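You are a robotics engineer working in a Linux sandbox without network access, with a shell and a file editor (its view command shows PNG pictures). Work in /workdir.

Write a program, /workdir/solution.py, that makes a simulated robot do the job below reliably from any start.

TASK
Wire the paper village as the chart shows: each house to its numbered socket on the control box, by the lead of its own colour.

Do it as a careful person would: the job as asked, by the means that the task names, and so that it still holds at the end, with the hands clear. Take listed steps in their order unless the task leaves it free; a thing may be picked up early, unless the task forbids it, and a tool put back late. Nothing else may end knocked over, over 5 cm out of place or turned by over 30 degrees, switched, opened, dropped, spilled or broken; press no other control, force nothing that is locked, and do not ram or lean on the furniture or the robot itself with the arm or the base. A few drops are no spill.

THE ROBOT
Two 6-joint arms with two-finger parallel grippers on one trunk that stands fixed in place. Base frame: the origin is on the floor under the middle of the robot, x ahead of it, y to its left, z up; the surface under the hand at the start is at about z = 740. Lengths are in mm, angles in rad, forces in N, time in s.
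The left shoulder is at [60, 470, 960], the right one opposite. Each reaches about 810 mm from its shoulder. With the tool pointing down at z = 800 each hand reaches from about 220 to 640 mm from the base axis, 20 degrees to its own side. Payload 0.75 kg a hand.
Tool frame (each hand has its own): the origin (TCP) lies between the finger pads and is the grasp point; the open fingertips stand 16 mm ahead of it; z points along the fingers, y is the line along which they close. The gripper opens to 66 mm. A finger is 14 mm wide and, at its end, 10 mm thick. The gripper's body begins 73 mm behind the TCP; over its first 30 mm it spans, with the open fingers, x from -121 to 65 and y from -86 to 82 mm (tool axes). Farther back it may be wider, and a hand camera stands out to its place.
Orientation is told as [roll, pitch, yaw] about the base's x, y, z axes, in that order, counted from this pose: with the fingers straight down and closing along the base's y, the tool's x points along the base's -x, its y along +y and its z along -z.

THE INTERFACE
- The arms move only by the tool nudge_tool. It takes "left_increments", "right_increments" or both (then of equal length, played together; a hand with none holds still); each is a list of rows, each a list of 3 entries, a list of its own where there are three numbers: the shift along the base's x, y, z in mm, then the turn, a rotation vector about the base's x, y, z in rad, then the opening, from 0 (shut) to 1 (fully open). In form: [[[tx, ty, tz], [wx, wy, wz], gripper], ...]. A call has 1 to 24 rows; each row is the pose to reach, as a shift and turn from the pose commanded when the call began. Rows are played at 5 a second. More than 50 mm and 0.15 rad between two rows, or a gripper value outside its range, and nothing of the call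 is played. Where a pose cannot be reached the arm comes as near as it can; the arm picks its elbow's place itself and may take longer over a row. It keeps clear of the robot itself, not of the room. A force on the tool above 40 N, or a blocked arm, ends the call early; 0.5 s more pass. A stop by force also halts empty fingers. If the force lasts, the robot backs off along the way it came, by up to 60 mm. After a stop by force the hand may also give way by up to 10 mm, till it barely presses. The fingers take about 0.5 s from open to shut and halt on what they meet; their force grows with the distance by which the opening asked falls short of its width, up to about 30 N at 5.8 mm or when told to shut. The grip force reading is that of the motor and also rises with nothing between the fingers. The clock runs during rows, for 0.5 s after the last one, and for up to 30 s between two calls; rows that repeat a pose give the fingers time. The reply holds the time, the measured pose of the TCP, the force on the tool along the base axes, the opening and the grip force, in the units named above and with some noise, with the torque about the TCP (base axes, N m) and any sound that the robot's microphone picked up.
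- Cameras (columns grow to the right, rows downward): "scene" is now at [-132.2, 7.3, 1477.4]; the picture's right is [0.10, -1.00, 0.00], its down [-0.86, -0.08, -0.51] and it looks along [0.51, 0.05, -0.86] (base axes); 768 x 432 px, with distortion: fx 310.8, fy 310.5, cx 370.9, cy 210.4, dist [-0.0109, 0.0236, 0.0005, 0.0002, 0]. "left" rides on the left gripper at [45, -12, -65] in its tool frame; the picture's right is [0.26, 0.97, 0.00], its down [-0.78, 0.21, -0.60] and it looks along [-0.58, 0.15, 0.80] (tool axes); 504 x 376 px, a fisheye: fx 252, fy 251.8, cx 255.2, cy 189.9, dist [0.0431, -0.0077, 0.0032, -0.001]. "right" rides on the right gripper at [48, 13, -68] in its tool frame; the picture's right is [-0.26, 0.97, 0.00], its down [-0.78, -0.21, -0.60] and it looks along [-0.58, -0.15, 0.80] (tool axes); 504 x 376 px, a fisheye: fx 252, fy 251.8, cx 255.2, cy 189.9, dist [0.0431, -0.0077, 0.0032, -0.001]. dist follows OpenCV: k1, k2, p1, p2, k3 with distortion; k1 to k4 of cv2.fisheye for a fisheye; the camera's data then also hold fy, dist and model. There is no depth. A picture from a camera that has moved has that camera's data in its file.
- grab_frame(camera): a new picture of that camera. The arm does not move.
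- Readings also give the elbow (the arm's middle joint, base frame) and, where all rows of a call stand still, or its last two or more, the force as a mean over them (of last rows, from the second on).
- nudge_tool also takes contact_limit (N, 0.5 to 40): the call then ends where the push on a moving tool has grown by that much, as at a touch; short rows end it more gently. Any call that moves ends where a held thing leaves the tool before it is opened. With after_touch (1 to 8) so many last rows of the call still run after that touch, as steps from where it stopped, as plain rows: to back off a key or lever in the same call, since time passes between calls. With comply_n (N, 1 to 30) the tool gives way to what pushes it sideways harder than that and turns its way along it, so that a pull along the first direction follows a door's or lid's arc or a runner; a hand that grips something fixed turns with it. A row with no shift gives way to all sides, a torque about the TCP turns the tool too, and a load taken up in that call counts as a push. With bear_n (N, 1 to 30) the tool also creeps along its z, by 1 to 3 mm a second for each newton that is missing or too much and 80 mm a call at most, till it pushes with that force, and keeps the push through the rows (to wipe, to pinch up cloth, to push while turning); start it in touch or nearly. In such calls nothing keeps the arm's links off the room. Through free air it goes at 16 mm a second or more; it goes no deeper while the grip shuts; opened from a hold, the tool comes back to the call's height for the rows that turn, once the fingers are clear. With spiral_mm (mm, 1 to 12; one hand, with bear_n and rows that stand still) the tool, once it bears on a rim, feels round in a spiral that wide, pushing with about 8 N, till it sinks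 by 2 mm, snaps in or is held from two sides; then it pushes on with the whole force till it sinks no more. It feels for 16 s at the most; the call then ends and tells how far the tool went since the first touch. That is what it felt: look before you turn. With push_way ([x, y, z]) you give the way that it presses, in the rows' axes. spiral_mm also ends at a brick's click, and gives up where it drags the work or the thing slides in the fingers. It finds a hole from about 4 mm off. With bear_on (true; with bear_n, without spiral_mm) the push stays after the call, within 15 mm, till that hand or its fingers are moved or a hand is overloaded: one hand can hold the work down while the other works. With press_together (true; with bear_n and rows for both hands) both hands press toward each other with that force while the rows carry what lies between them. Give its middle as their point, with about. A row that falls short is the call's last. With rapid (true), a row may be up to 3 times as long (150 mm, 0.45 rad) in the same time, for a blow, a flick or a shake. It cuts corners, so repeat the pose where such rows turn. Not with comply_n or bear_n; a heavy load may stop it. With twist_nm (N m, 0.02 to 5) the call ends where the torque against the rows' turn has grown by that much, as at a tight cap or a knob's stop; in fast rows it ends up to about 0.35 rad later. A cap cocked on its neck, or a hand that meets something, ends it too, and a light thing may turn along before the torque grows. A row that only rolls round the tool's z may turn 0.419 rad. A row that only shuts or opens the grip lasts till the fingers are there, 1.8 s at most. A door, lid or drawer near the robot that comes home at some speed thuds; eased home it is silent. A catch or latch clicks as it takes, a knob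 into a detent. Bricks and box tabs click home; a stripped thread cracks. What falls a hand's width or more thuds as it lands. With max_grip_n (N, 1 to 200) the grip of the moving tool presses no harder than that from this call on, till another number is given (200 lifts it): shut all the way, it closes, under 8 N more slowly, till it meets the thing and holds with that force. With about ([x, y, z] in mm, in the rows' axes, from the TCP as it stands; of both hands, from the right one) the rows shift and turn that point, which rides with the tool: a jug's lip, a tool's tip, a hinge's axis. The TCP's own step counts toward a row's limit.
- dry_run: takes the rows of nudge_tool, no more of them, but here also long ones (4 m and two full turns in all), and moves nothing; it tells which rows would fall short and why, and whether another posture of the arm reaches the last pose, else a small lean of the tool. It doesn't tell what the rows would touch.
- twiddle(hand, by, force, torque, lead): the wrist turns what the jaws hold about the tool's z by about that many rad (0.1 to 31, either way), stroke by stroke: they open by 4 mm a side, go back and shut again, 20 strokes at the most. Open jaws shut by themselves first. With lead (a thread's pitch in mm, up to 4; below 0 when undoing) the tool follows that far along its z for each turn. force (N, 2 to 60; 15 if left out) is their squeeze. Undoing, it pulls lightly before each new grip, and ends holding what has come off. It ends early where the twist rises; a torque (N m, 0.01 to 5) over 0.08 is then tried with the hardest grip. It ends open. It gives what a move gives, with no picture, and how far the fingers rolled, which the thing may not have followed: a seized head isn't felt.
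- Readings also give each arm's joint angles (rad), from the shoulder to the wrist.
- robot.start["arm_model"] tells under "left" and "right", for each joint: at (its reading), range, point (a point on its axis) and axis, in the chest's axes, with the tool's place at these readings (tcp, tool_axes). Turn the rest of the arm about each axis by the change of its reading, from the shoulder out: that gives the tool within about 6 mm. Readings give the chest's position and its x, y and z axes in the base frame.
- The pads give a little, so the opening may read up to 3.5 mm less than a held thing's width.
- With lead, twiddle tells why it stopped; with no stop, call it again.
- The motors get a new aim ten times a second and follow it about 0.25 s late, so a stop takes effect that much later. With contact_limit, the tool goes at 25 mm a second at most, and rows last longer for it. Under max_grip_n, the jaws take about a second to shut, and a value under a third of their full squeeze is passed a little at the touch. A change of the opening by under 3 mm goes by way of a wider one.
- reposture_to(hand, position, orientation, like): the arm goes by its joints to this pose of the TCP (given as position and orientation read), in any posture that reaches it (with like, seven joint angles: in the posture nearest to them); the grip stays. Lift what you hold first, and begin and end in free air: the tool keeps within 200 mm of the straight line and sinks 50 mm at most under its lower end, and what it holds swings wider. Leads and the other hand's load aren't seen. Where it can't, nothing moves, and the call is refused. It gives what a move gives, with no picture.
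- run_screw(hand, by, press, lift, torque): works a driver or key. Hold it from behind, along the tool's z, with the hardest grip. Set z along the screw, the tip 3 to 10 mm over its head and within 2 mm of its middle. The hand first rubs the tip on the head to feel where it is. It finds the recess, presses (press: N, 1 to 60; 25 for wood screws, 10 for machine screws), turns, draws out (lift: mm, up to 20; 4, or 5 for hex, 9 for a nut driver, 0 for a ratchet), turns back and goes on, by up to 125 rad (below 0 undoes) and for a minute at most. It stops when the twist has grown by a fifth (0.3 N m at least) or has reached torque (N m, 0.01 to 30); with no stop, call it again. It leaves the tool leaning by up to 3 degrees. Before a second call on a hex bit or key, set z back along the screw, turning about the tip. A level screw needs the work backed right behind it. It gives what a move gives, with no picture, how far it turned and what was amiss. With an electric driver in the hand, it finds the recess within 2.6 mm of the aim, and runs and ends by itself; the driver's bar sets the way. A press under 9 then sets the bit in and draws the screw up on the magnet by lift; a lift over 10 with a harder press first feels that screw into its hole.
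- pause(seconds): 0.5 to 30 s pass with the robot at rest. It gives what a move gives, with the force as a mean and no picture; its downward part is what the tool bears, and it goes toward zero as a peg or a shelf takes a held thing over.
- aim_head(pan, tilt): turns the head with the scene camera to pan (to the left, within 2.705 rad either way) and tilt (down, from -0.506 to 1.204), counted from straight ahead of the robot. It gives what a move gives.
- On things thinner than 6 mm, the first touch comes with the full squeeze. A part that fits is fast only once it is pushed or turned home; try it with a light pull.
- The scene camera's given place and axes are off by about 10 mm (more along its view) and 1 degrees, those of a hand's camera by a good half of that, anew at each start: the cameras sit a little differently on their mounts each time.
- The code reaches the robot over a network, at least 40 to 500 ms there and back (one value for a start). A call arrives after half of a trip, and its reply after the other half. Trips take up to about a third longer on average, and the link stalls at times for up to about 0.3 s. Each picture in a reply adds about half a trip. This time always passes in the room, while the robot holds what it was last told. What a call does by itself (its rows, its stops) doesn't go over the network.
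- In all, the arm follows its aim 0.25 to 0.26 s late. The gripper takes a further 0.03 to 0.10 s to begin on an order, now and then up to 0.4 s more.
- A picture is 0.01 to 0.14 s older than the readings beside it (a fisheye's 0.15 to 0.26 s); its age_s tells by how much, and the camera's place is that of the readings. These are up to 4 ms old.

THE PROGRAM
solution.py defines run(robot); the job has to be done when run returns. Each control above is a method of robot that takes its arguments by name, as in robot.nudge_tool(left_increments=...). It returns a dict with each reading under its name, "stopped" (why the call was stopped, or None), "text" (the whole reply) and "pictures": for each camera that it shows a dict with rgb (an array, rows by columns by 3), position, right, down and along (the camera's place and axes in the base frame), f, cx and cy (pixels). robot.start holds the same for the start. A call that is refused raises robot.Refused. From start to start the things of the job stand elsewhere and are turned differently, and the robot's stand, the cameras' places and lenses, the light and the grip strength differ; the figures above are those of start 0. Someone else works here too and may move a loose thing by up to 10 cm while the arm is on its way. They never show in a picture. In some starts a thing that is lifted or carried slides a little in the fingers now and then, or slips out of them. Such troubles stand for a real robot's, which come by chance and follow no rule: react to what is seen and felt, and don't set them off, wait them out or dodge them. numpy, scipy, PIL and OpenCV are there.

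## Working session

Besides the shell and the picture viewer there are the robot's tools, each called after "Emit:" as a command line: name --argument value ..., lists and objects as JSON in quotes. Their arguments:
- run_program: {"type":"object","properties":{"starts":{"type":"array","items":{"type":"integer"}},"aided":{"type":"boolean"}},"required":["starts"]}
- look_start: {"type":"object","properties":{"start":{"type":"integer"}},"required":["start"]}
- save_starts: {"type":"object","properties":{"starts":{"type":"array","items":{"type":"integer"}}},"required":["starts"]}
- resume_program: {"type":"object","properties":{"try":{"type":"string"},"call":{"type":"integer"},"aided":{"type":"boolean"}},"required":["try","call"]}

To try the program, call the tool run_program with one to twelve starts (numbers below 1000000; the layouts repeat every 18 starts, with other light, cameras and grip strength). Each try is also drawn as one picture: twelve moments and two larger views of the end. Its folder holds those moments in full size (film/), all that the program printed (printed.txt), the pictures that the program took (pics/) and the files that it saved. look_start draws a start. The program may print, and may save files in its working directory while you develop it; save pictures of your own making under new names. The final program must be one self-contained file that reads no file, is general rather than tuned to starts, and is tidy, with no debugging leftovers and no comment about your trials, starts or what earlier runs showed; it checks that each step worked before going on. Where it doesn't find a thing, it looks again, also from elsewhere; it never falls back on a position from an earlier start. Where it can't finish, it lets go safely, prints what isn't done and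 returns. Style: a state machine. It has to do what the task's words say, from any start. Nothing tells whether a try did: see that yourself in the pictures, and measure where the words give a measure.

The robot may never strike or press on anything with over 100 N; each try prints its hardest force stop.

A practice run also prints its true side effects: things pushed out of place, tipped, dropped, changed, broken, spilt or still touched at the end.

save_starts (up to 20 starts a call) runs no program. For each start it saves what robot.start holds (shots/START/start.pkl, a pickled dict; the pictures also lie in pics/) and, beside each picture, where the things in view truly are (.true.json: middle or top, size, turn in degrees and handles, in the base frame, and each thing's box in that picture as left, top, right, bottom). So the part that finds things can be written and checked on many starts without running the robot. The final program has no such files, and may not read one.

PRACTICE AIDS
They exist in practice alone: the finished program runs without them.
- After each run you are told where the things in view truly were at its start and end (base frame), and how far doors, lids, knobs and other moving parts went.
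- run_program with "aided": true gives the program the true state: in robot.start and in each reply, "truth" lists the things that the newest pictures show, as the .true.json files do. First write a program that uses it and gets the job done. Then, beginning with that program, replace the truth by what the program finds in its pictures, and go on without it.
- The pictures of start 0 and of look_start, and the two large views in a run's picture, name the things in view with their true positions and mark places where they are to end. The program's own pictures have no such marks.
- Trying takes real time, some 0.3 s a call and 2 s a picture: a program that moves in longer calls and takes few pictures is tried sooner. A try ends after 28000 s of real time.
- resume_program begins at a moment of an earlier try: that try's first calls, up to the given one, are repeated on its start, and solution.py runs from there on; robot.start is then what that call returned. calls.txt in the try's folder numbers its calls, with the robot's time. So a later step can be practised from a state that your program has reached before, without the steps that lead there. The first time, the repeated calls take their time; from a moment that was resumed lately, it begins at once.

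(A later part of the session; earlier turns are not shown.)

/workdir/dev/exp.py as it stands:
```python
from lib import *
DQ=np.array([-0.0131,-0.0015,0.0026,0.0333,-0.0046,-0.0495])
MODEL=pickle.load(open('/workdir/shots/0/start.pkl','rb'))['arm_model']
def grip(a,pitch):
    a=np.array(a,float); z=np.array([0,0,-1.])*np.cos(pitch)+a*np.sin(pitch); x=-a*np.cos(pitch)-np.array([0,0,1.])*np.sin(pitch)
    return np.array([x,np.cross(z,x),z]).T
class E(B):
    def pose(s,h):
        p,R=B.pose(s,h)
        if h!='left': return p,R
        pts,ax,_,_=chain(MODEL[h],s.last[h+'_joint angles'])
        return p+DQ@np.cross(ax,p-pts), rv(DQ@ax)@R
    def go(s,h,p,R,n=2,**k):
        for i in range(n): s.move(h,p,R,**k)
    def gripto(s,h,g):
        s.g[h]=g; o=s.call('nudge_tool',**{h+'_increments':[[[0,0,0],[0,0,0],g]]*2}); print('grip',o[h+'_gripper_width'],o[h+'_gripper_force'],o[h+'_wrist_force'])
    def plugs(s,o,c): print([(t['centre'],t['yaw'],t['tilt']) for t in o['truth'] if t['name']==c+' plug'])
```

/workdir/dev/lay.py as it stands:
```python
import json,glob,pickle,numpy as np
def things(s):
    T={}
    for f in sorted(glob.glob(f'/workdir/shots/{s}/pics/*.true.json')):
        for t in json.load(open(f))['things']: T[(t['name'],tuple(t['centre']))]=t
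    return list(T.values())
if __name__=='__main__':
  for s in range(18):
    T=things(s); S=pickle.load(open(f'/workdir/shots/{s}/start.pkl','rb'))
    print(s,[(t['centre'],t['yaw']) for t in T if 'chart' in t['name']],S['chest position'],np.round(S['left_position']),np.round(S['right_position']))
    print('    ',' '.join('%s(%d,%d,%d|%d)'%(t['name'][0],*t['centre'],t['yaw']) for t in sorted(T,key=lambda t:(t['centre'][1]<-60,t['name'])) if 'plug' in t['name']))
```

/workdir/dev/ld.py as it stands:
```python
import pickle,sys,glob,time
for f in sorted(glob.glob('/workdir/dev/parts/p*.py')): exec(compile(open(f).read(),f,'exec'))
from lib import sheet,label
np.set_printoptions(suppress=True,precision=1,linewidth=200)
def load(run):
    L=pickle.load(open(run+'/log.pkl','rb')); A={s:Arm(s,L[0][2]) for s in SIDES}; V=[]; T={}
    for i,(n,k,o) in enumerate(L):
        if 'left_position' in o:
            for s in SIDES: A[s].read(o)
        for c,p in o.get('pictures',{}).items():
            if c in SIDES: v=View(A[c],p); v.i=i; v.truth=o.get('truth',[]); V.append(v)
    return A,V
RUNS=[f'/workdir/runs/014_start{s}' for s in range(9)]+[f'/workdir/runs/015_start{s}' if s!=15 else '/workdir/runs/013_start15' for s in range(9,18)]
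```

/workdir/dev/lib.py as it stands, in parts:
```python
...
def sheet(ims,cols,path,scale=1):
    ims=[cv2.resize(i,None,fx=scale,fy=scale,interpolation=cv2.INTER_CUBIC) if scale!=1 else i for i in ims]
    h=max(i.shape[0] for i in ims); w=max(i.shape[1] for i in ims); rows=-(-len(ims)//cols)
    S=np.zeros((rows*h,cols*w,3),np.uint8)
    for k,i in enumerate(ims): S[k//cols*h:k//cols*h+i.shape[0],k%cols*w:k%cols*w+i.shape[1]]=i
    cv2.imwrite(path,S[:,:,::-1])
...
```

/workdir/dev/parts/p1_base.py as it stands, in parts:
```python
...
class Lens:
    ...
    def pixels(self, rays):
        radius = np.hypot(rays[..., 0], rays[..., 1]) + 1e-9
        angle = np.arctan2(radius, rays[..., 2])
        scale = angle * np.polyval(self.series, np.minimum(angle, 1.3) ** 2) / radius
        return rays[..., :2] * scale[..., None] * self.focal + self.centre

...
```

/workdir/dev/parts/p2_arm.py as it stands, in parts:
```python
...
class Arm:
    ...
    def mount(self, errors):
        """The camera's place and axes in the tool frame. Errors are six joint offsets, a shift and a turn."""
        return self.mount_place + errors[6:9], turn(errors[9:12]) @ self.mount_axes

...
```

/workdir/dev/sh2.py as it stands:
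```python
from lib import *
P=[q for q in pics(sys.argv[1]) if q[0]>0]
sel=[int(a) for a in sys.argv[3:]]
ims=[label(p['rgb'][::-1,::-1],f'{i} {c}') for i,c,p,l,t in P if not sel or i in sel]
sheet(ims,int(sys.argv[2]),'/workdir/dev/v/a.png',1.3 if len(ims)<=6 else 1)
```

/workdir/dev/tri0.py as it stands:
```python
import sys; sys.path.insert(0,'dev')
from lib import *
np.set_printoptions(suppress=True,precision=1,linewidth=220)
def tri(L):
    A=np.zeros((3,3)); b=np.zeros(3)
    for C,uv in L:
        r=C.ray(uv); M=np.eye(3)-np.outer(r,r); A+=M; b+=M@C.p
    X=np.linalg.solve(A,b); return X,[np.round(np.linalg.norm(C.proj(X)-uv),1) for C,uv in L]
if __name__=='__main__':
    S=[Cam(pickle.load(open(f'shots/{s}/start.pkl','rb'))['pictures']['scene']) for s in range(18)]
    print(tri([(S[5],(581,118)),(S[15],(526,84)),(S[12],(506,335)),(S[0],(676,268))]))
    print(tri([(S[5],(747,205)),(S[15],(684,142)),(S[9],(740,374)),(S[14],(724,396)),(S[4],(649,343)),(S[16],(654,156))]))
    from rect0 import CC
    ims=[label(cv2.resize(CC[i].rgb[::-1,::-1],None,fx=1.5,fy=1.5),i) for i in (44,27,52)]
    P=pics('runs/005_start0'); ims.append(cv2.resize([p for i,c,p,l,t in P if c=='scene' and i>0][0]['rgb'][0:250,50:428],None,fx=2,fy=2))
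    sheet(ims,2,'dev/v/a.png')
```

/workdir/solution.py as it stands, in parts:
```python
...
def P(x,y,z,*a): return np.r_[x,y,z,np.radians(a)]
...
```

```bash
cd /workdir/dev; cat lib.py; python sh2.py /workdir/runs/014_start3 4; python lay.py | head -40
```

```text
import numpy as np, pickle, time, os, sys, cv2
from scipy.spatial.transform import Rotation as Rot
R0=np.diag([-1.,1.,-1.])
def rpy(o): return Rot.from_euler('xyz',o).as_matrix()@R0
def rv(w): return Rot.from_rotvec(w).as_matrix()
def lv(R): return Rot.from_matrix(R).as_rotvec()
class B:
    def __init__(s,robot): s.r=robot; s.last=robot.start; s.log=[('start',{},robot.start)]; s.g={'left':1.,'right':1.}
    def pose(s,h): return np.array(s.last[h+'_position']), rpy(s.last[h+'_orientation'])
    def call(s,name,**k):
        t=time.time(); o=getattr(s.r,name)(**k); 
        if 'left_position' in o: s.last=o
        s.log.append((name,k,o))
        if o.get('stopped'): print(len(s.log)-1,name,'t',o.get('time'),'stop',o.get('stopped'))
        return o
    def pic(s,c): return s.call('grab_frame',camera=c)
    def move(s,h,p,R,g=None,step=30,quiet=False,**k):
        if g is not None: s.g[h]=g
        p0,Ra=s.pose(h); d=np.array(p)-p0; w=Rot.from_matrix(R@Ra.T).as_rotvec()
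        n=int(min(24,max(1,np.ceil(np.linalg.norm(d)/step),np.ceil(np.linalg.norm(w)/0.12))))
        rows=[[list(d*(i+1)/n),list(w*(i+1)/n),s.g[h]] for i in range(n)]
        o=s.call('nudge_tool',**{h+'_increments':rows},**k)
        p1,R1=s.pose(h)
        if not quiet: print(len(s.log)-1,h,np.round(p1,1),'err',np.round(p1-p,1),np.round(np.degrees(Rot.from_matrix(R1@R.T).as_rotvec()),1),'F',o[h+'_wrist_force'],'q',o[h+'_joint angles'])
        return o
    def save(s): pickle.dump(s.log,open('log.pkl','wb'))
class Cam:
    def __init__(s,p):
        s.p=np.array(p['position'],float); s.R=np.array([p['right'],p['down'],p['along']],float).T
        u,_,v=np.linalg.svd(s.R); s.R=u@v
        s.K=np.array([[p['f'],0,p['cx']],[0,p.get('fy',p['f']),p['cy']],[0,0,1.]]); s.d=np.array(p.get('dist',[0]*5),float); s.fish=p.get('model')=='fisheye'
        s.rgb=p.get('rgb')
    def proj(s,X):
        X=np.asarray(X,float); c=(X-s.p)@s.R
        return s.projc(c)
    def projc(s,c):
        if s.fish:
            r=np.hypot(c[...,0],c[...,1])+1e-12; t=np.arctan2(r,c[...,2]); k=s.d
            td=t*(1+k[0]*t**2+k[1]*t**4+k[2]*t**6+k[3]*t**8); x=c[...,0]*td/r; y=c[...,1]*td/r
        else:
            a=c[...,0]/c[...,2]; b=c[...,1]/c[...,2]; r2=a*a+b*b; k1,k2,p1,p2,k3=s.d
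            g=1+k1*r2+k2*r2**2+k3*r2**3; x=a*g+2*p1*a*b+p2*(r2+2*a*a); y=b*g+p1*(r2+2*b*b)+2*p2*a*b
        return np.stack([x*s.K[0,0]+s.K[0,2],y*s.K[1,1]+s.K[1,2]],-1)
    def rayc(s,uv):
        uv=np.asarray(uv,float); sh=uv.shape[:-1]; q=uv.reshape(-1,1,2)
        if s.fish:
            x=(q[:,0,0]-s.K[0,2])/s.K[0,0]; y=(q[:,0,1]-s.K[1,2])/s.K[1,1]; td=np.hypot(x,y)+1e-12; t=td.copy(); k=s.d
            for _ in range(8): t=td/(1+k[0]*t**2+k[1]*t**4+k[2]*t**6+k[3]*t**8)
            r=np.stack([x/td*np.sin(t),y/td*np.sin(t),np.cos(t)],-1)
        else:
            n=cv2.undistortPoints(q,s.K,s.d)[:,0]; r=np.c_[n,np.ones(len(n))]; r/=np.linalg.norm(r,axis=1)[:,None]
        return r.reshape(sh+(3,))
    def ray(s,uv): return s.rayc(uv)@s.R.T
    def onz(s,uv,z):
        r=s.ray(uv); return s.p+r*((z-s.p[2])/r[...,2])[...,None]
def pics(run):
    L=pickle.load(open(run+'/log.pkl','rb')); out=[]; last=L[0][2]
    for i,(n,k,o) in enumerate(L):
        if 'left_position' in o: last=o
        for c,p in o.get('pictures',{}).items(): out.append((i,c,p,last,o.get('truth')))
    return out
def sheet(ims,cols,path,scale=1):
    ims=[cv2.resize(i,None,fx=scale,fy=scale,interpolation=cv2.INTER_CUBIC) if scale!=1 else i for i in ims]
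    h=max(i.shape[0] for i in ims); w=max(i.shape[1] for i in ims); rows=-(-len(ims)//cols)
    S=np.zeros((rows*h,cols*w,3),np.uint8)
    for k,i in enumerate(ims): S[k//cols*h:k//cols*h+i.shape[0],k%cols*w:k%cols*w+i.shape[1]]=i
    cv2.imwrite(path,S[:,:,::-1])
def label(im,t):
    im=np.ascontiguousarray(im).copy(); cv2.putText(im,str(t),(4,16),0,0.5,(255,255,0),1); return im
def chain(model,q,chest=np.array([0,0,960.])):
    A=np.eye(3); t=np.zeros(3); pts=[]; ax=[]
    for j in range(7):
        a=np.array(model['axis'][j]); p=np.array(model['point'][j])
        if not a.any(): continue
        pts.append(A@p+t+chest); ax.append(A@a)
        Rj=rv(a/np.linalg.norm(a)*(q[j]-model['at'][j])); t=t+A@(p-Rj@p); A=A@Rj
    return np.array(pts),np.array(ax),A@np.array(model['tcp'])+t+chest,A@np.array(model['tool_axes']).T
0 [([683.0, -10.0, 903.0], -91.0)] [0.1, 0.0, 960.0] [ 346.   75. 1026.] [ 360. -210. 1056.]
     b(443,179,746|-1) g(230,253,746|0) p(421,330,747|-9) r(422,94,746|-1) y(292,229,746|10) b(421,-346,746|-2) g(226,-273,746|0) p(316,-182,746|-2) r(331,-421,746|-11) y(372,-288,746|6)
1 [([705.0, -58.0, 903.0], -90.0)] [0.1, 0.1, 960.0] [ 346.   72. 1026.] [ 302. -185. 1073.]
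     b(433,188,746|0) g(257,280,746|-1) p(305,269,747|2) r(262,57,746|23) y(352,93,746|6) b(430,-337,746|0) g(244,-245,746|-1) p(280,-252,747|-21) r(327,-460,747|3) y(409,-430,746|6)
2 [([735.0, -146.0, 903.0], -80.0)] [0.0, 0.0, 960.0] [ 352.   20. 1024.] [ 282. -215. 1152.]
     b(386,272,746|5) g(247,101,746|-1) p(307,178,746|-5) r(313,249,746|4) y(354,112,746|5) b(430,-252,746|5) g(238,-424,746|-1) p(262,-345,746|-5) r(348,-271,746|9) y(332,-411,746|-2)
3 [] [0.0, 0.1, 960.2] [ 283.   59. 1057.] [ 309. -173. 1106.]
     b(435,243,746|0) g(227,247,746|3) p(272,239,746|5) r(396,301,746|-11) y(327,264,746|3) b(431,-282,746|0) g(250,-278,746|3) p(317,-284,746|5) r(294,-211,747|-13) y(355,-255,746|0)
4 [([697.0, -18.0, 903.0], -88.0)] [0.1, -0.0, 960.3] [ 343.   84. 1026.] [ 302. -184. 1103.]
     b(429,196,746|1) g(236,266,746|1) p(320,168,746|0) r(280,253,746|0) y(354,208,746|2) b(437,-329,746|1) g(239,-260,746|1) p(315,-358,746|0) r(281,-273,746|0) y(367,-317,746|2)
5 [] [-0.0, -0.1, 960.2] [ 284.   54. 1080.] [ 356. -218. 1060.]
     b(455,186,746|-2) g(301,82,746|8) p(427,296,746|-6) r(345,27,747|11) y(423,169,747|-1) b(440,-339,746|1) g(373,-439,746|8) p(369,-224,746|-1) r(465,-486,746|13) y(381,-350,747|-3)
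6 [([747.0, 69.0, 903.0], -84.0)] [-0.2, 0.1, 960.1] [ 333.  118. 1026.] [ 353. -223. 1028.]
     b(430,201,746|0) g(258,210,746|0) p(322,313,747|2) r(299,67,746|4) y(355,175,746|-4) b(430,-324,746|0) g(252,-315,746|0) p(342,-211,747|1) r(383,-450,746|9) y(302,-346,746|-4)
7 [] [0.0, -0.1, 959.9] [ 332.  123. 1026.] [ 345. -237. 1090.]
     b(371,232,746|2) g(321,368,746|-10) p(361,370,746|-4) r(299,122,746|6) y(356,164,746|6) b(459,-285,747|4) g(227,-149,746|-10) p(320,-154,746|-4) r(350,-401,746|6) y(410,-356,746|5)
8 [([708.0, -94.0, 903.0], -93.0)] [-0.1, -0.1, 960.0] [ 350.   43. 1025.] [ 294. -196. 1094.]
     b(385,142,746|4) g(243,176,746|0) p(412,293,746|3) r(298,178,746|-2) y(334,206,746|2) b(423,-383,746|4) g(244,-350,746|0) p(436,-232,746|3) r(278,-347,746|-2) y(346,-319,746|2)
9 [] [0.1, -0.1, 960.1] [ 334.  115. 1027.] [ 309. -172. 1118.]
     b(433,142,746|-4) g(267,134,747|0) p(374,328,746|-7) r(226,214,746|4) y(315,229,746|-21) b(393,-382,746|-4) g(233,-388,746|-4) p(313,-193,746|-2) r(266,-306,746|3) y(363,-258,746|-9)
10 [] [-0.0, -0.0, 960.0] [ 330.  128. 1050.] [ 313. -164. 1087.]
     b(471,213,746|2) g(333,317,746|-4) p(379,123,746|-4) r(337,105,746|10) y(412,212,746|-2) b(483,-313,746|2) g(296,-207,746|-4) p(322,-398,746|-6) r(450,-406,746|12) y(385,-310,746|5)
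11 [([735.0, -115.0, 903.0], -82.0)] [0.0, 0.2, 960.0] [ 346.   68. 1025.] [ 396. -236. 1027.]
     b(361,200,746|8) g(235,202,746|1) p(334,125,746|0) r(273,227,746|1) y(429,123,746|-3) b(441,-314,747|3) g(242,-324,746|1) p(335,-401,746|0) r(282,-298,746|1) y(402,-397,746|-1)
12 [] [-0.0, -0.0, 959.9] [ 288.   -2. 1024.] [ 315. -276. 1113.]
     b(394,111,746|-5) g(224,42,746|1) p(330,80,746|-4) r(440,-11,747|-8) y(382,11,746|1) b(381,-410,750|4) g(232,-484,746|1) p(293,-444,746|-4) r(366,-533,747|-8) y(419,-484,747|-20)
13 [] [-0.1, -0.0, 960.1] [ 346.   70. 1025.] [ 318. -153. 1027.]
     b(420,168,746|1) g(320,324,746|-8) p(317,204,746|-6) r(274,144,746|-3) y(359,137,746|3) b(431,-357,746|1) g(246,-196,747|-7) p(262,-319,746|-6) r(251,-378,746|-1) y(389,-388,746|3)
14 [] [-0.1, -0.1, 960.1] [ 278.   80. 1087.] [ 299. -189. 1079.]
     b(411,200,746|8) g(262,267,746|-4) p(327,103,746|22) r(277,135,746|5) y(378,314,746|4) b(414,-320,746|3) g(227,-257,746|-4) p(382,-414,746|-3) r(324,-389,746|5) y(453,-193,746|-11)
15 [([827.0, -154.0, 903.0], -88.0)] [0.1, -0.0, 960.0] [ 342.   92. 1026.] [ 420. -263. 1027.]
     b(482,237,746|0) g(377,266,746|-8) p(384,153,746|-1) r(327,176,746|-13) y(436,89,746|-5) b(480,-289,746|0) g(277,-244,746|-11) p(369,-373,746|-1) r(299,-344,746|-7) y(392,-435,746|-5)
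16 [] [0.1, -0.1, 960.1] [ 282.   67. 1078.] [ 364. -204. 1027.]
     b(406,188,746|3) g(224,162,746|3) p(442,114,746|2) r(344,320,746|10) y(350,208,747|1) b(435,-335,746|4) g(248,-363,746|3) p(362,-390,746|-9) r(460,-188,747|5) y(355,-318,746|-2)
17 [([697.0, -121.0, 903.0], -91.0)] [-0.0, -0.0, 960.1] [ 340.   98. 1026.] [ 345. -236. 1092.]
     b(415,322,746|2) g(405,117,746|-20) p(311,323,747|2) r(271,235,746|-5) y(357,247,747|-4) b(428,-203,746|2) g(345,-403,746|-1) p(322,-196,747|-12) r(225,-288,746|-5) y(311,-276,747|-4)
```

View /workdir/dev/v/a.png

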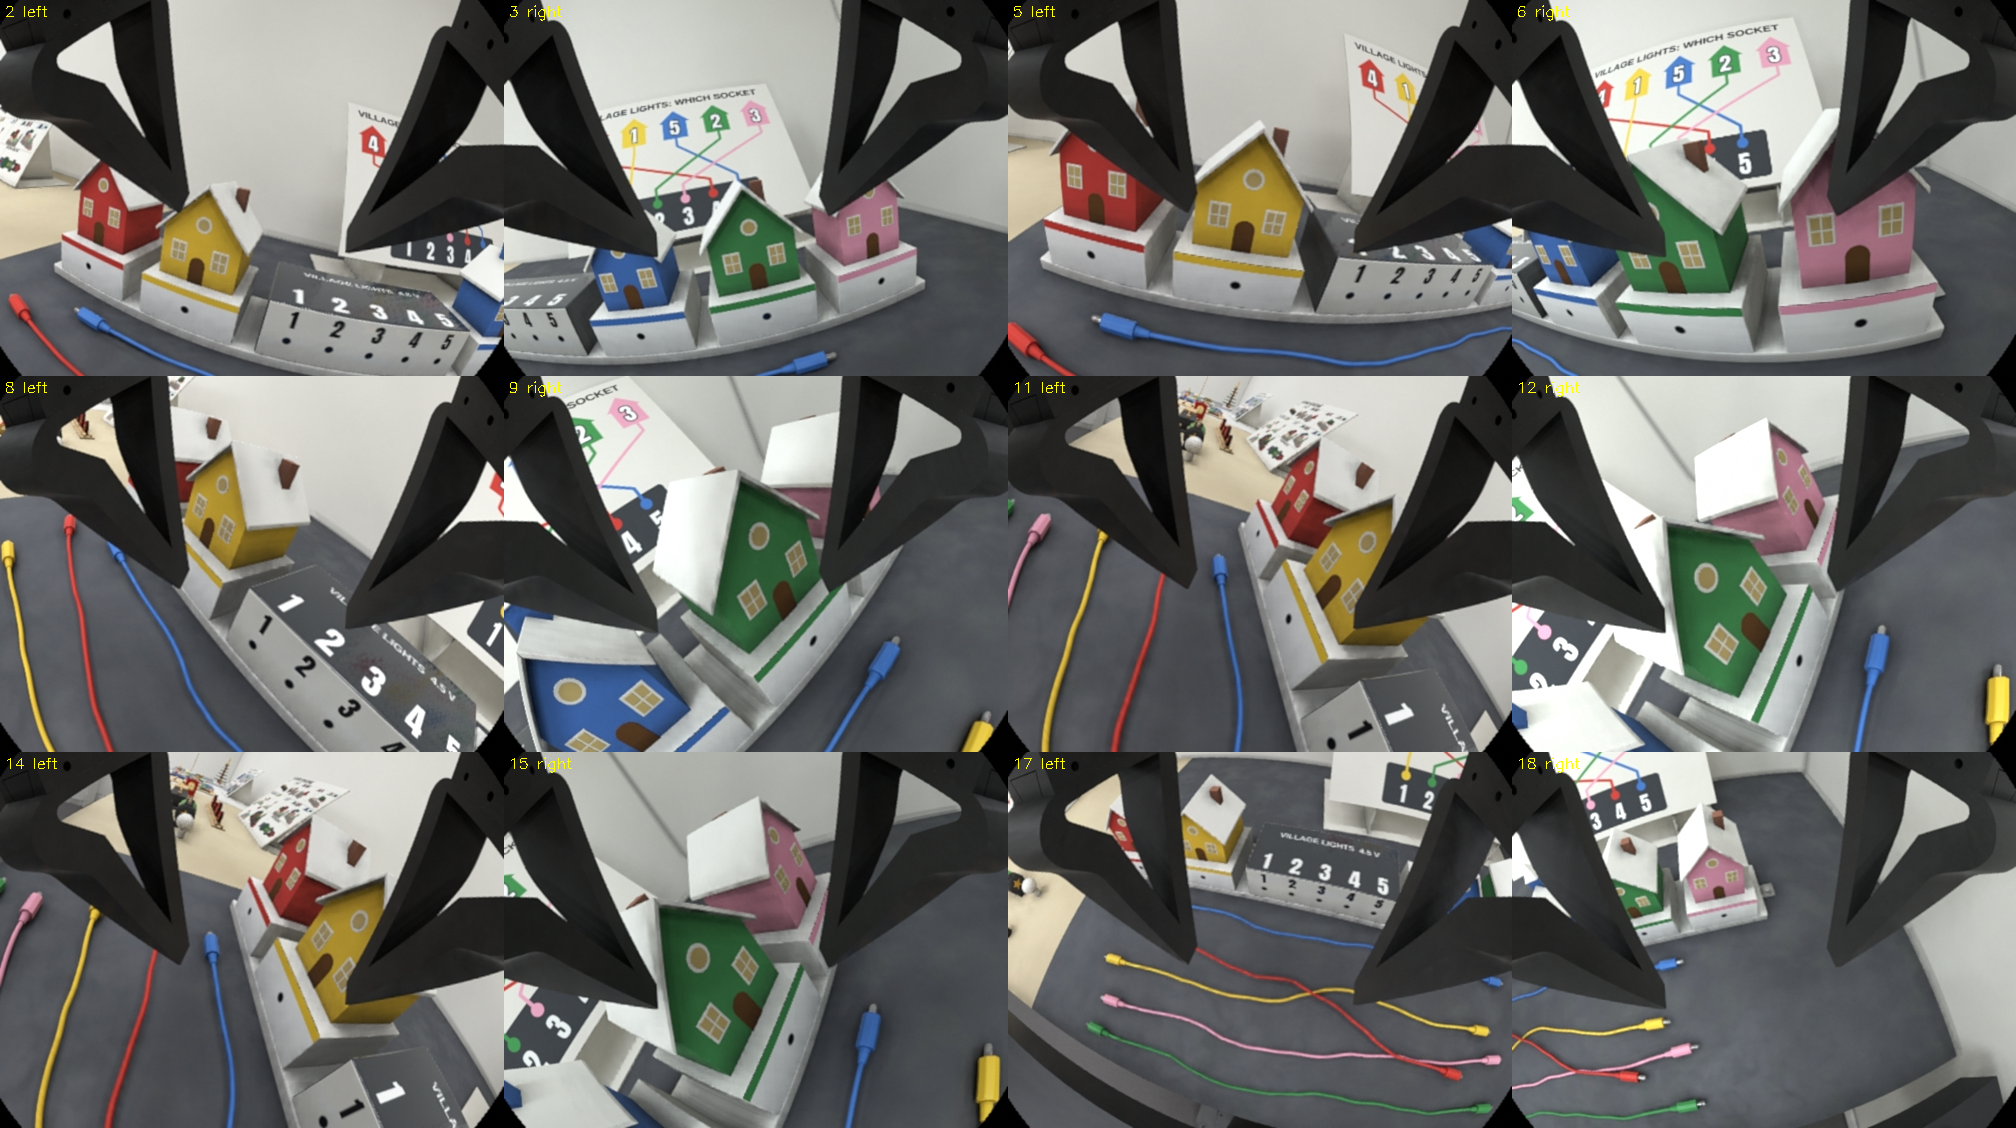

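View /workdir/start0/pics/000_scene.png

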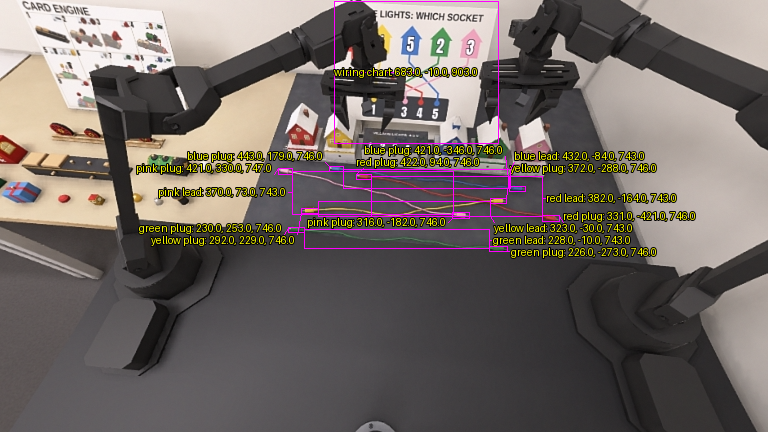

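```bash
cd /workdir/dev; cat fing0.py; echo ------; cat hand0.py; echo -----; cat plug0.py; echo ----; cat ba0.py | head -40
```

```text
import sys; sys.path.insert(0,'dev')
from lib import *
from scipy.optimize import least_squares
from scipy import ndimage as ni
np.set_printoptions(suppress=True,precision=2,linewidth=200)
def toolcam(d,h,p=None):
    p=p or d['pictures'][h]; C=Cam(p); Rm=rpy(d[h+'_orientation']); tp=np.array(d[h+'_position'])
    return C,Rm.T@(C.p-tp),Rm.T@C.R
if __name__=='__main__':
    S=[pickle.load(open(f'shots/{s}/start.pkl','rb')) for s in range(18)]
    for h in ('left','right'):
        a=[toolcam(d,h) for d in S]; print(h,np.mean([x[1] for x in a],0),np.std([x[1] for x in a],0)); print(np.round(Rot.from_matrix([x[2] for x in a]).mean().as_matrix(),4).tolist(), np.degrees(Rot.from_matrix([x[2]@a[0][2].T for x in a]).as_rotvec().std(0)))
    d=S[0]; C,t,R=toolcam(d,'left')
    def px(p): return np.array([503-(110+(p[0]+.5)/2.6-.5),375-(110+(p[1]+.5)/2.6-.5)])
    U=np.array([px(p) for p in [(203,262),(215,222),(586,349),(590,296)]])
    def res(x):
        X=np.array([[x[3],33,16],[-x[3],33,16],[x[3],-33,16],[-x[3],-33,16]])
        return (C.projc((X-t-x[:3])@R)-U).ravel()
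    s=least_squares(res,[0,0,0,5]); print(s.x,s.fun)
    tt=t+s.x[:3]
    for p,sg in (((180,0),1),((690,0),-1)):
        r=R@C.rayc(px(p)); print(tt+r*(33*sg-tt[1])/r[1])
    n=[]
    for p,q,sg in (((0,130),(203,262),1),((753,292),(586,349),-1)):
        n.append(np.cross(R@C.rayc(px(p)),R@C.rayc(px(q)))*[1,sg,1])
    v=np.cross(*n); print(v/v[2])
------
import sys; sys.path.insert(0,'dev')
from lib import *
from rect0 import rect,grid
P=[q for q in pics('runs/008_start0') if q[0]>0]
ims=[]
for i,c,p,l,t in (P[0],P[1],P[4]):
    C=Cam(p); tp=np.array(l['right_position']); 
    # left camera error from the survey fit
    Rm=rpy(l['left_orientation']); C.p=C.p+Rm@[7.5,5,-14.7]
    from exp import DQ,MODEL
    pts,ax,_,_=chain(MODEL['left'],l['left_joint angles']); C.p=C.p+DQ@np.cross(ax,C.p-pts); C.R=rv(DQ@ax)@C.R
    im=rect(C,tp+[140,0,190],[-1,0,0],[0,0,-1],250,220,2); im=(255*(im/255.)**0.6).astype(np.uint8)
    ims.append(grid(im,140,-1,190,-1,2))
sheet(ims,3,'dev/v/a.png')
sheet([label(q[2]['rgb'][::-1,::-1],q[0]) for q in P[5:11]],3,'dev/v/b.png')
-----
import sys; sys.path.insert(0,'dev')
from lib import *
from rect0 import rect,grid,CC
from tri0 import tri
from exp import DQ,MODEL
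P=[q for q in pics('runs/008_start0') if q[0]>0]
def cor(p,l):
    C=Cam(p); Rm=rpy(l['left_orientation']); C.p=C.p+Rm@[8,5,-14.5]
    pts,ax,_,_=chain(MODEL['left'],l['left_joint angles']); C.p=C.p+DQ@np.cross(ax,C.p-pts); C.R=rv(DQ@ax)@C.R; return C
ims=[]
a=np.radians(10); d=np.array([-np.sin(a),np.cos(a),0]); c=np.array([292,229,746.3])
for q in P[5:8]:
    C=cor(q[2],q[3]); n=C.p-c; n-=d*(n@d); n/=np.linalg.norm(n); e=np.cross(d,n)
    ims.append(grid(rect(C,c+d*30+e*15,-d,-e,70,30,10),30,-1,15,-1,10,5))
    print(C.p-c)
C=CC[30]; c=np.array([421,-346,746.3]); a=np.radians(-2); d=-np.array([-np.sin(a),np.cos(a),0]); n=C.p-c; n-=d*(n@d); n/=np.linalg.norm(n); e=np.cross(d,n)
ims.append(grid(rect(C,c+d*30+e*15,-d,-e,70,30,10),30,-1,15,-1,10,5)); print(C.p-c)
sheet(ims,2,'dev/v/a.png')
f=lambda u,v:(503-u,375-v)
print(tri([(cor(P[8][2],P[8][3]),f(484,622-376)),(CC[52],f(466/1.5,45/1.5))]))
----
import sys; sys.path.insert(0,'dev')
from lib import *
from holes0 import holes
from scipy import ndimage as ni
from scipy.optimize import least_squares
COL=['red','yellow','blue','green','pink']
def cmask(rgb):
    hsv=cv2.cvtColor(rgb.astype(np.float32)/255,cv2.COLOR_RGB2HSV); h,s,v=hsv[...,0],hsv[...,1],hsv[...,2]
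    ok=v>0.2
    return {'red':ok&((h<14)|(h>348))&(s>0.5),'yellow':ok&(h>36)&(h<60)&(s>0.58),'blue':ok&(h>200)&(h<235)&(s>0.4),'green':ok&(h>100)&(h<160)&(s>0.35),'pink':(v>0.4)&(h>320)&(h<354)&(s>0.18)&(s<0.5)}
def feats(rgb):
    F=[('hole',u,v,a) for u,v,a in holes(rgb)]
    for c,m in cmask(rgb).items():
        hl=ni.binary_fill_holes(m)&~m
        l,n=ni.label(hl)
        for i in range(1,n+1):
            y,x=np.nonzero(l==i)
            if len(x)>25: F.append((c+'win',x.mean(),y.mean(),len(x)))
        dt=cv2.distanceTransform(m.astype(np.uint8),cv2.DIST_L2,5)
        l,n=ni.label(m)
        for i in range(1,n+1):
            mm=l==i; r=dt[mm].max()
            if r<2.5 or r>16: continue
            core=mm&(dt>0.72*r); l2,n2=ni.label(core)
            for j in range(1,n2+1):
                y,x=np.nonzero(l2==j); F.append((c+'blob',x.mean(),y.mean(),r))
    return F
if __name__=='__main__':
    P=[q for q in pics('runs/004_start0') if q[1]!='scene' and q[0]>0]
    FF=[feats(q[2]['rgb']) for q in P]
    pickle.dump(FF,open('dev/ff.pkl','wb'))
    for (i,c,p,l,t),F in list(zip(P,FF)):
        if i not in (5,7,9,11,13,19,30,32,34,36,44): continue
        C=Cam(p); o=[]
        for n,u,v,a in F:
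            if 'win' in n:
                r=C.ray([u,v]); X=C.p+r*(498-C.p[0])/r[0]; o.append('%s(a%d y%.0f z%.0f)'%(n,a,X[1],X[2]))
            if 'blob' in n:
                r=C.ray([u,v]); X=C.p+r*(640-C.p[0])/r[0]
                if 780<X[2]<860 and a<8: o.append('%s(r%.1f y%.0f z%.0f)'%(n,a,X[1],X[2]))
```

```bash
cd /workdir/dev; cat > t3.py <<'E'
from ld import *
ims=[]
for r in (RUNS[3],RUNS[7]):
    A,V=load(r)
    for s in SIDES:
        vs=[v for v in V if v.arm.side==s]
        m=np.max([v.rgb for v in vs],0)
        im=np.clip(255*(m/255)**0.6,0,255).astype(np.uint8)
        im=cv2.resize(im,None,fx=2,fy=2,interpolation=cv2.INTER_CUBIC)
        a=A[s]
        for sx in (-4.5,4.5):
            for sy in (-33,33):
                p=a.lens.pixels((np.array([sx,sy,16])-a.mount_place)@a.mount_axes)*2+.5
                cv2.circle(im,tuple(int(x) for x in p),3,(255,0,0) if sx>0 else (0,255,0),-1)
        ims.append(im); print(a.mount_place,[v.width for v in vs])
sheet(ims,2,'v/a.png')
E
python t3.py
```

```text
[ 48.1 -11.4 -66.8] [66.0, 66.0, 66.0, 66.0, 66.0, 66.0, 66.0]
[ 47.5  13.5 -68. ] [65.9, 65.9, 65.9, 65.9, 66.0, 65.9, 65.9]
[ 47.4 -11.7 -67. ] [66.2, 66.2, 66.2, 66.2, 66.2, 66.2, 66.2]
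[ 47.6  13.3 -67.7] [65.8, 65.8, 65.8, 65.8, 65.9, 65.8, 65.8]
```

View /workdir/dev/v/a.png

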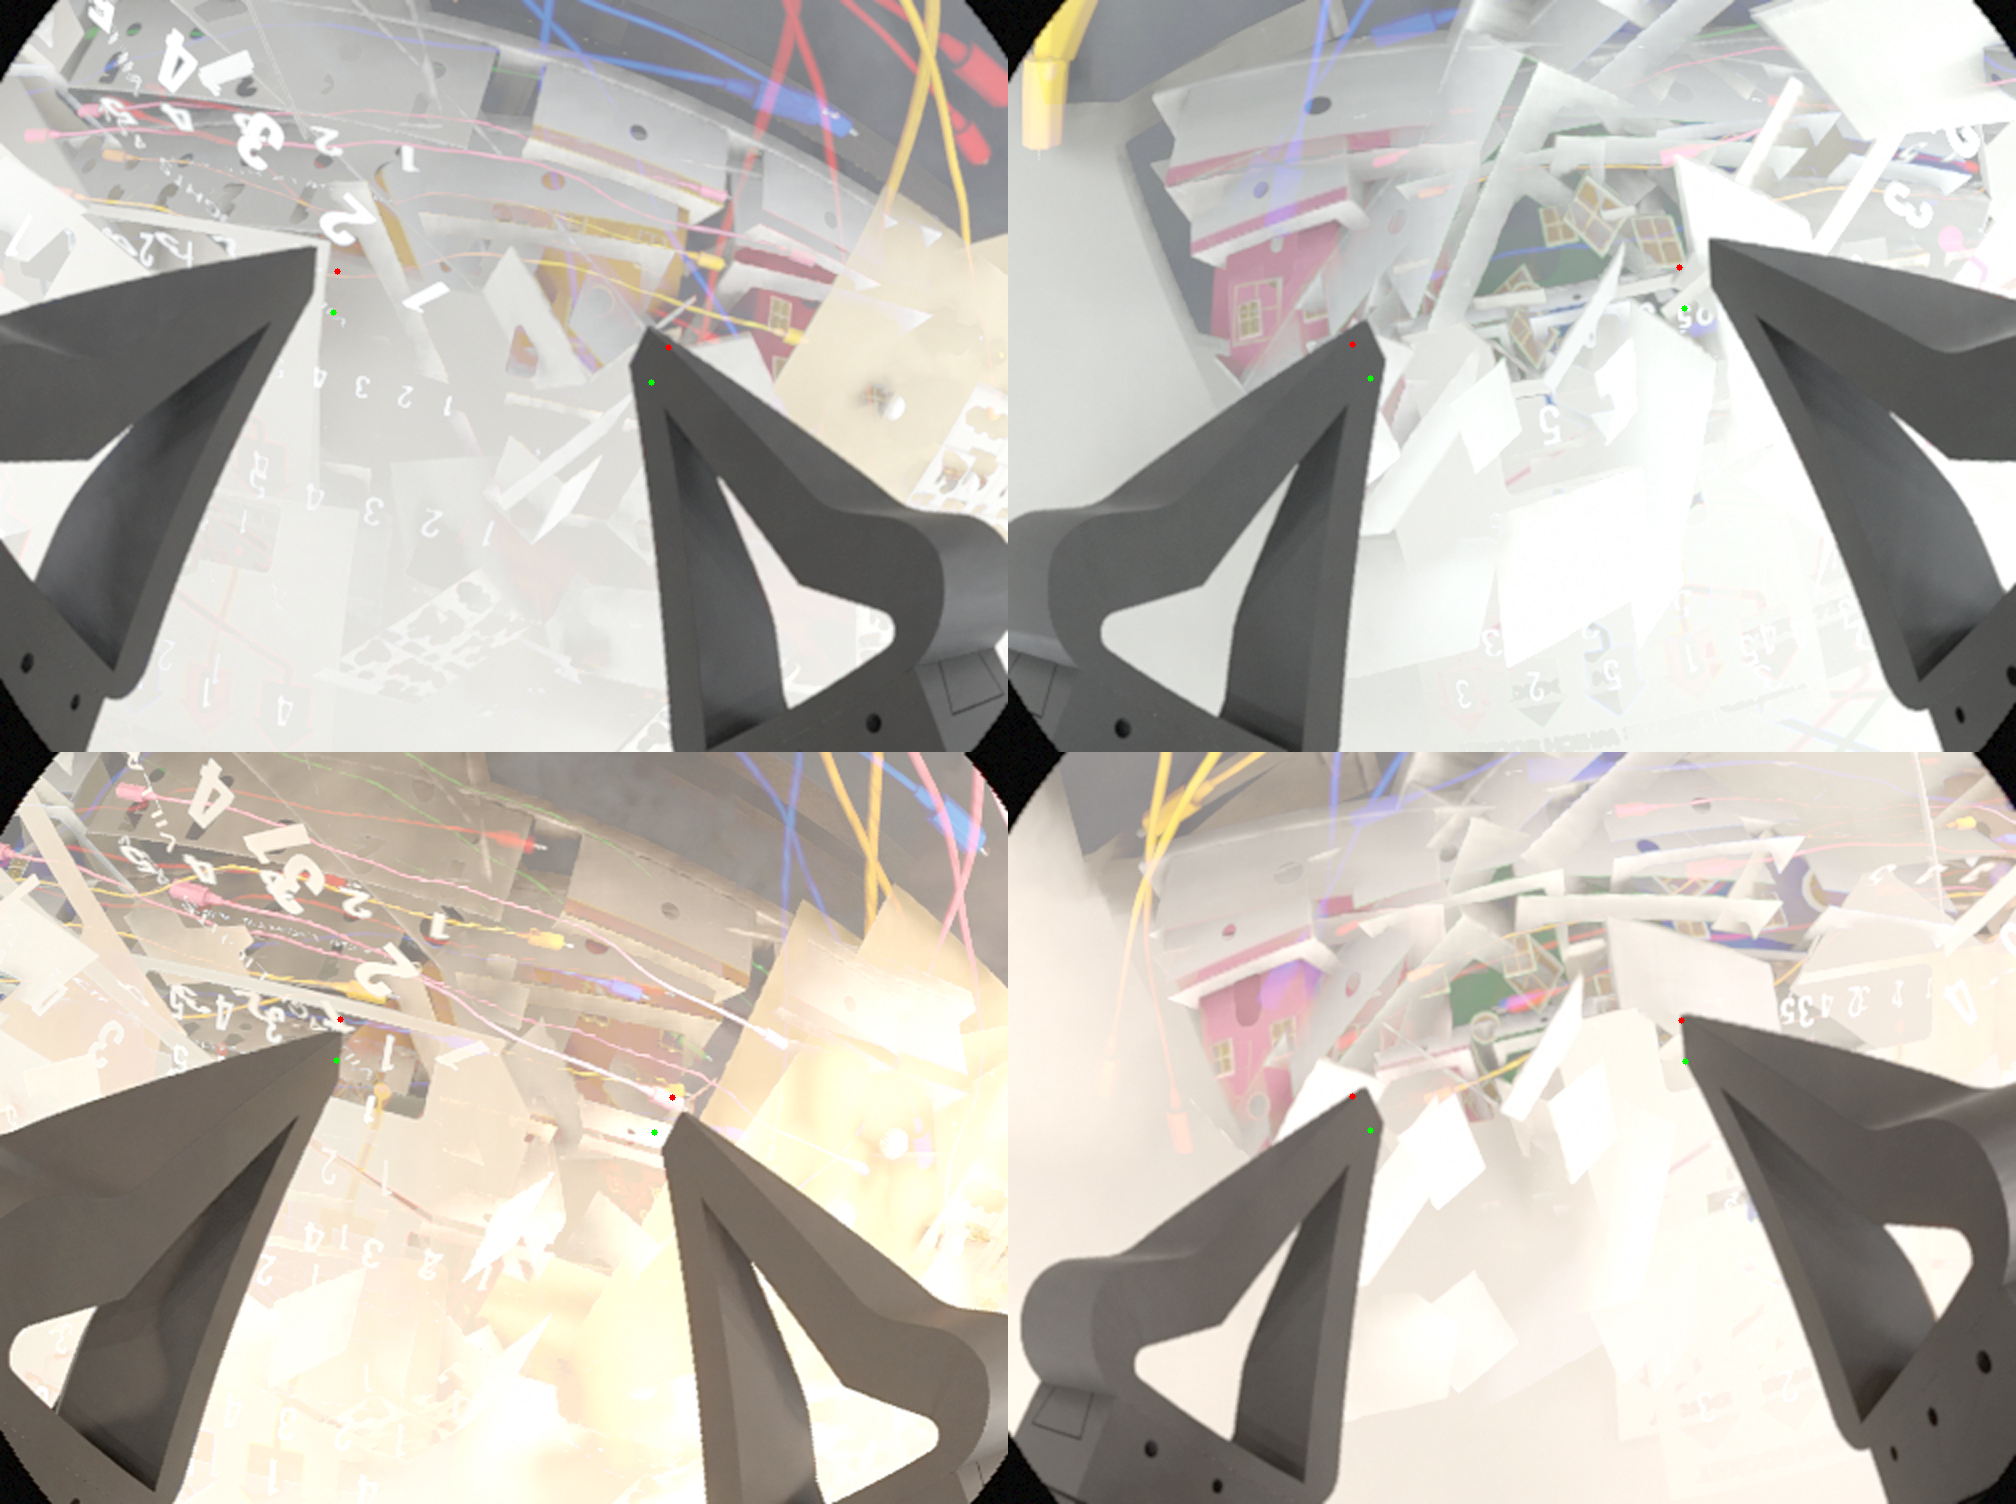

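```bash
cd /workdir/dev; cat > t4.py <<'E'
from ld import *
from scipy.sparse import lil_matrix
def edge_distance(mask):
    m=mask.astype(np.uint8)
    return np.where(mask,.5-cv2.distanceTransform(m,cv2.DIST_L2,0),cv2.distanceTransform(1-m,cv2.DIST_L2,0)-.5)
def sample(im,px): return ndimage.map_coordinates(im,[px[...,1],px[...,0]],order=1,mode='nearest')
D=[]
for r in RUNS:
    A,V=load(r)
    for s in SIDES:
        g=np.max([v.rgb.mean(2) for v in V if v.arm.side==s],0)
        g=cv2.resize(g,None,fx=3,fy=3,interpolation=cv2.INTER_CUBIC)
        th=cv2.threshold(g.clip(0,255).astype(np.uint8),0,1,cv2.THRESH_OTSU)[0]
        lo=np.percentile(g,15); 
        m=ndimage.binary_fill_holes(g<lo+55)
        D.append((A[s],edge_distance(m)/3,g)); print(round(th),round(lo),end='; ')
def pts(k):
    a,b,c,hw,t,c0=k; P=[]
    for s in (1,-1):
        for l in np.linspace(3,48,10): P.append([-hw-a*l,s*(33+c0*l),16-l])
        for l in np.linspace(-2.5,2.5,5): P.append([l,s*33,16])
        for l in np.linspace(3,39,10): P.append([hw+b*l,s*(33+t+c*l),16-l])
    return np.array(P)
def res1(d,e,P):
    a=d[0]; pl,ax=a.mount(np.r_[np.zeros(6),e]); px=a.lens.pixels((P-pl)@ax)
    return np.r_[sample(d[1],px*3+1)/.4,e/[6,6,6,.008,.008,.008]]
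k=np.array([.32,.37,.38,4.5,0,0])
E=np.array([least_squares(lambda e:res1(d,e,pts(k)),np.zeros(6),loss='soft_l1',x_scale=[1,1,1,.01,.01,.01]).x for d in D])
def res(x): P=pts(np.r_[x[:5],0]); return np.concatenate([res1(d,x[6+6*i:12+6*i],P) for i,d in enumerate(D)])
S=lil_matrix((56*36,6+6*36))
S[:,:6]=1
for i in range(36): S[56*i:56*i+56,6+6*i:12+6*i]=1
s=least_squares(res,np.r_[k,E.ravel()],loss='soft_l1',jac_sparsity=S,x_scale=np.r_[.01,.01,.01,1,1,.01,[1,1,1,.01,.01,.01]*36],max_nfev=300)
np.set_printoptions(precision=3); print(); print(s.x[:6]); np.set_printoptions(precision=1)
E=s.x[6:].reshape(-1,6)*[1,1,1,57,57,57]; R=s.fun.reshape(36,56)[:,:50]*.4
print(np.c_[E,R.std(1)]); print(E.mean(0),E.std(0)); print(R[0::2].mean(0)); print(R[1::2].mean(0))
E
python t4.py
```

```text
129 44; 135 51; 155 55; 131 45; 124 39; 127 47; 128 44; 137 50; 133 42; 130 49; 141 46; 145 54; 140 43; 130 49; 154 61; 138 52; 154 61; 132 46; 128 41; 137 52; 138 48; 144 59; 126 41; 139 49; 151 55; 140 51; 139 45; 135 51; 147 56; 141 54; 129 38; 138 48; 161 73; 147 59; 148 50; 143 52; 
[0.146 0.267 0.325 4.773 0.459 0.   ]
[[ 0.7 -0.5  0.   0.  -0.5 -2.   7.3]
 [-4.3 -1.   0.8  0.1 -0.4  1.   3.6]
 [-0.1  3.2  0.2  0.8 -1.9 -0.6  0.6]
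 [-1.5 -1.9 -1.3 -0.2 -1.   1.2  1.1]
 [ 1.3  3.2 -0.3 -1.7  0.2 -1.3  1.2]
 [-4.3 -1.2  1.1 -1.  -2.2 -2.6  7.6]
 [-0.2  2.7 -1.  -0.9 -1.8 -1.4  0.8]
 [-2.7 -5.   1.   0.  -1.3  0.7  0.9]
 [-9.2 -0.2  9.8 -2.7 -1.9 -1.5  2. ]
 [-1.4  3.7  4.4  3.  -8.7  1.   5. ]
 [ 0.4  0.7  0.  -0.2  2.  -1.   1.7]
 [-1.8  0.4  0.   0.3  0.1  0.6  2. ]
 [ 0.2 -0.5 -0.9 -3.9 -3.3 -2.5  2.9]
 [-9.2 -6.9  3.   2.5 -3.2  0.2 12.4]
 [-0.1 -0.2  0.1  1.3  1.1 -0.5  1.6]
 [ 0.3 -1.3 -1.6  0.3  0.1  0.2  1.4]
 [-0.2 -0.3 -1.9 -0.3 -0.4 -0.9  1.9]
 [-1.5  0.6  1.3  0.3 -1.6  0.6  2. ]
 [-3.9 -1.   3.  -0.5 -2.4 -0.3  2.4]
 [-3.8 -2.1 -1.3 -0.4 -2.9  0.6  1.8]
 [-0.3 -2.  -1.5 -0.6 -4.3 -0.7  1.8]
 [ 0.8  0.1 -3.4  0.1  1.8  1.2  1.8]
 [-4.   2.8  2.4  0.3 -1.7 -1.   4.5]
 [-6.6 -0.7  1.   0.7 -3.3  0.8  1.4]
 [ 1.  -0.3 -2.8  0.5 -0.9  0.2  1. ]
 [-5.9  0.3  1.6  0.6 -3.8  0.9  1.8]
 [ 1.6  1.9  0.9  0.  -0.3 -0.5  1. ]
 [-4.6  0.9  0.4  0.9 -0.6  1.   2.1]
 [-1.   1.4 -3.7  0.5 -2.9  0.8  3.3]
 [-0.1 -1.7 -0.4  1.1 -0.2  1.   1.5]
 [-0.6  0.8 -0.6 -0.2 -1.1 -0.6  0.9]
 [ 0.6  0.6 -0.2 -0.2 -0.4  0.3  0.9]
 [ 0.4 -1.2 -4.6 -0.8 -0.3 -0.9  1.5]
 [-0.  -0.5  0.7  1.  -0.5  2.   2.7]
 [ 1.1  0.1 -1.5  1.  -1.7  0.3  1.3]
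 [ 0.2 -2.3 -1.9 -0.2 -1.   0.6  0.7]]
[-1.6 -0.2  0.1  0.  -1.4 -0.1] [2.8 2.1 2.5 1.2 1.9 1.1]
[ 0.6  0.2 -0.1 -0.5 -0.8 -1.2 -1.5 -1.9 -2.4 -2.8  0.5  0.3  0.2  0.5  0.8 -0.4 -0.6 -0.6 -0.5 -0.4 -0.3 -0.3 -0.2 -0.1 -0.  -1.2 -0.9 -0.5 -0.2  0.4  0.9  1.3  1.9  2.5  3.1 -1.  -0.9 -0.8 -0.6
 -0.5  0.9  0.4  0.3  0.4  0.3  0.3  0.2  0.1  0.3  0.4]
[-0.  -0.   0.3  0.9  1.4  2.   2.6  3.2  3.9  4.6  1.1  1.1  1.1  1.2  1.5  1.4  1.   0.9  0.5  0.4  0.5  0.4  0.1  0.4  0.4  3.4  3.7  3.5  3.3  3.   2.6  2.3  2.   1.6  1.2  2.7  2.3  2.1  2.2
  2.4  1.6  1.5  1.2  0.1 -0.4 -0.5 -0.5 -0.4 -0.3 -0.1]
```

```bash
cd /workdir/dev; cat >> t4.py <<'E'
ims=[]
for i in (0,1,5,13,2,6):
    d=D[i]; a=d[0]; im=np.dstack([d[2],d[2],d[2]]).clip(0,255).astype(np.uint8); im[d[1]<0,2]=120
    pl,ax=a.mount(np.r_[np.zeros(6),s.x[6+6*i:12+6*i]])
    for p in a.lens.pixels((pts(s.x[:6])-pl)@ax)*3+1: cv2.circle(im,tuple(int(x) for x in p),4,(255,0,0),-1)
    ims.append(im)
sheet(ims,3,'v/a.png',.44)
E
python t4.py >/dev/null
```

```text
(no output)
```

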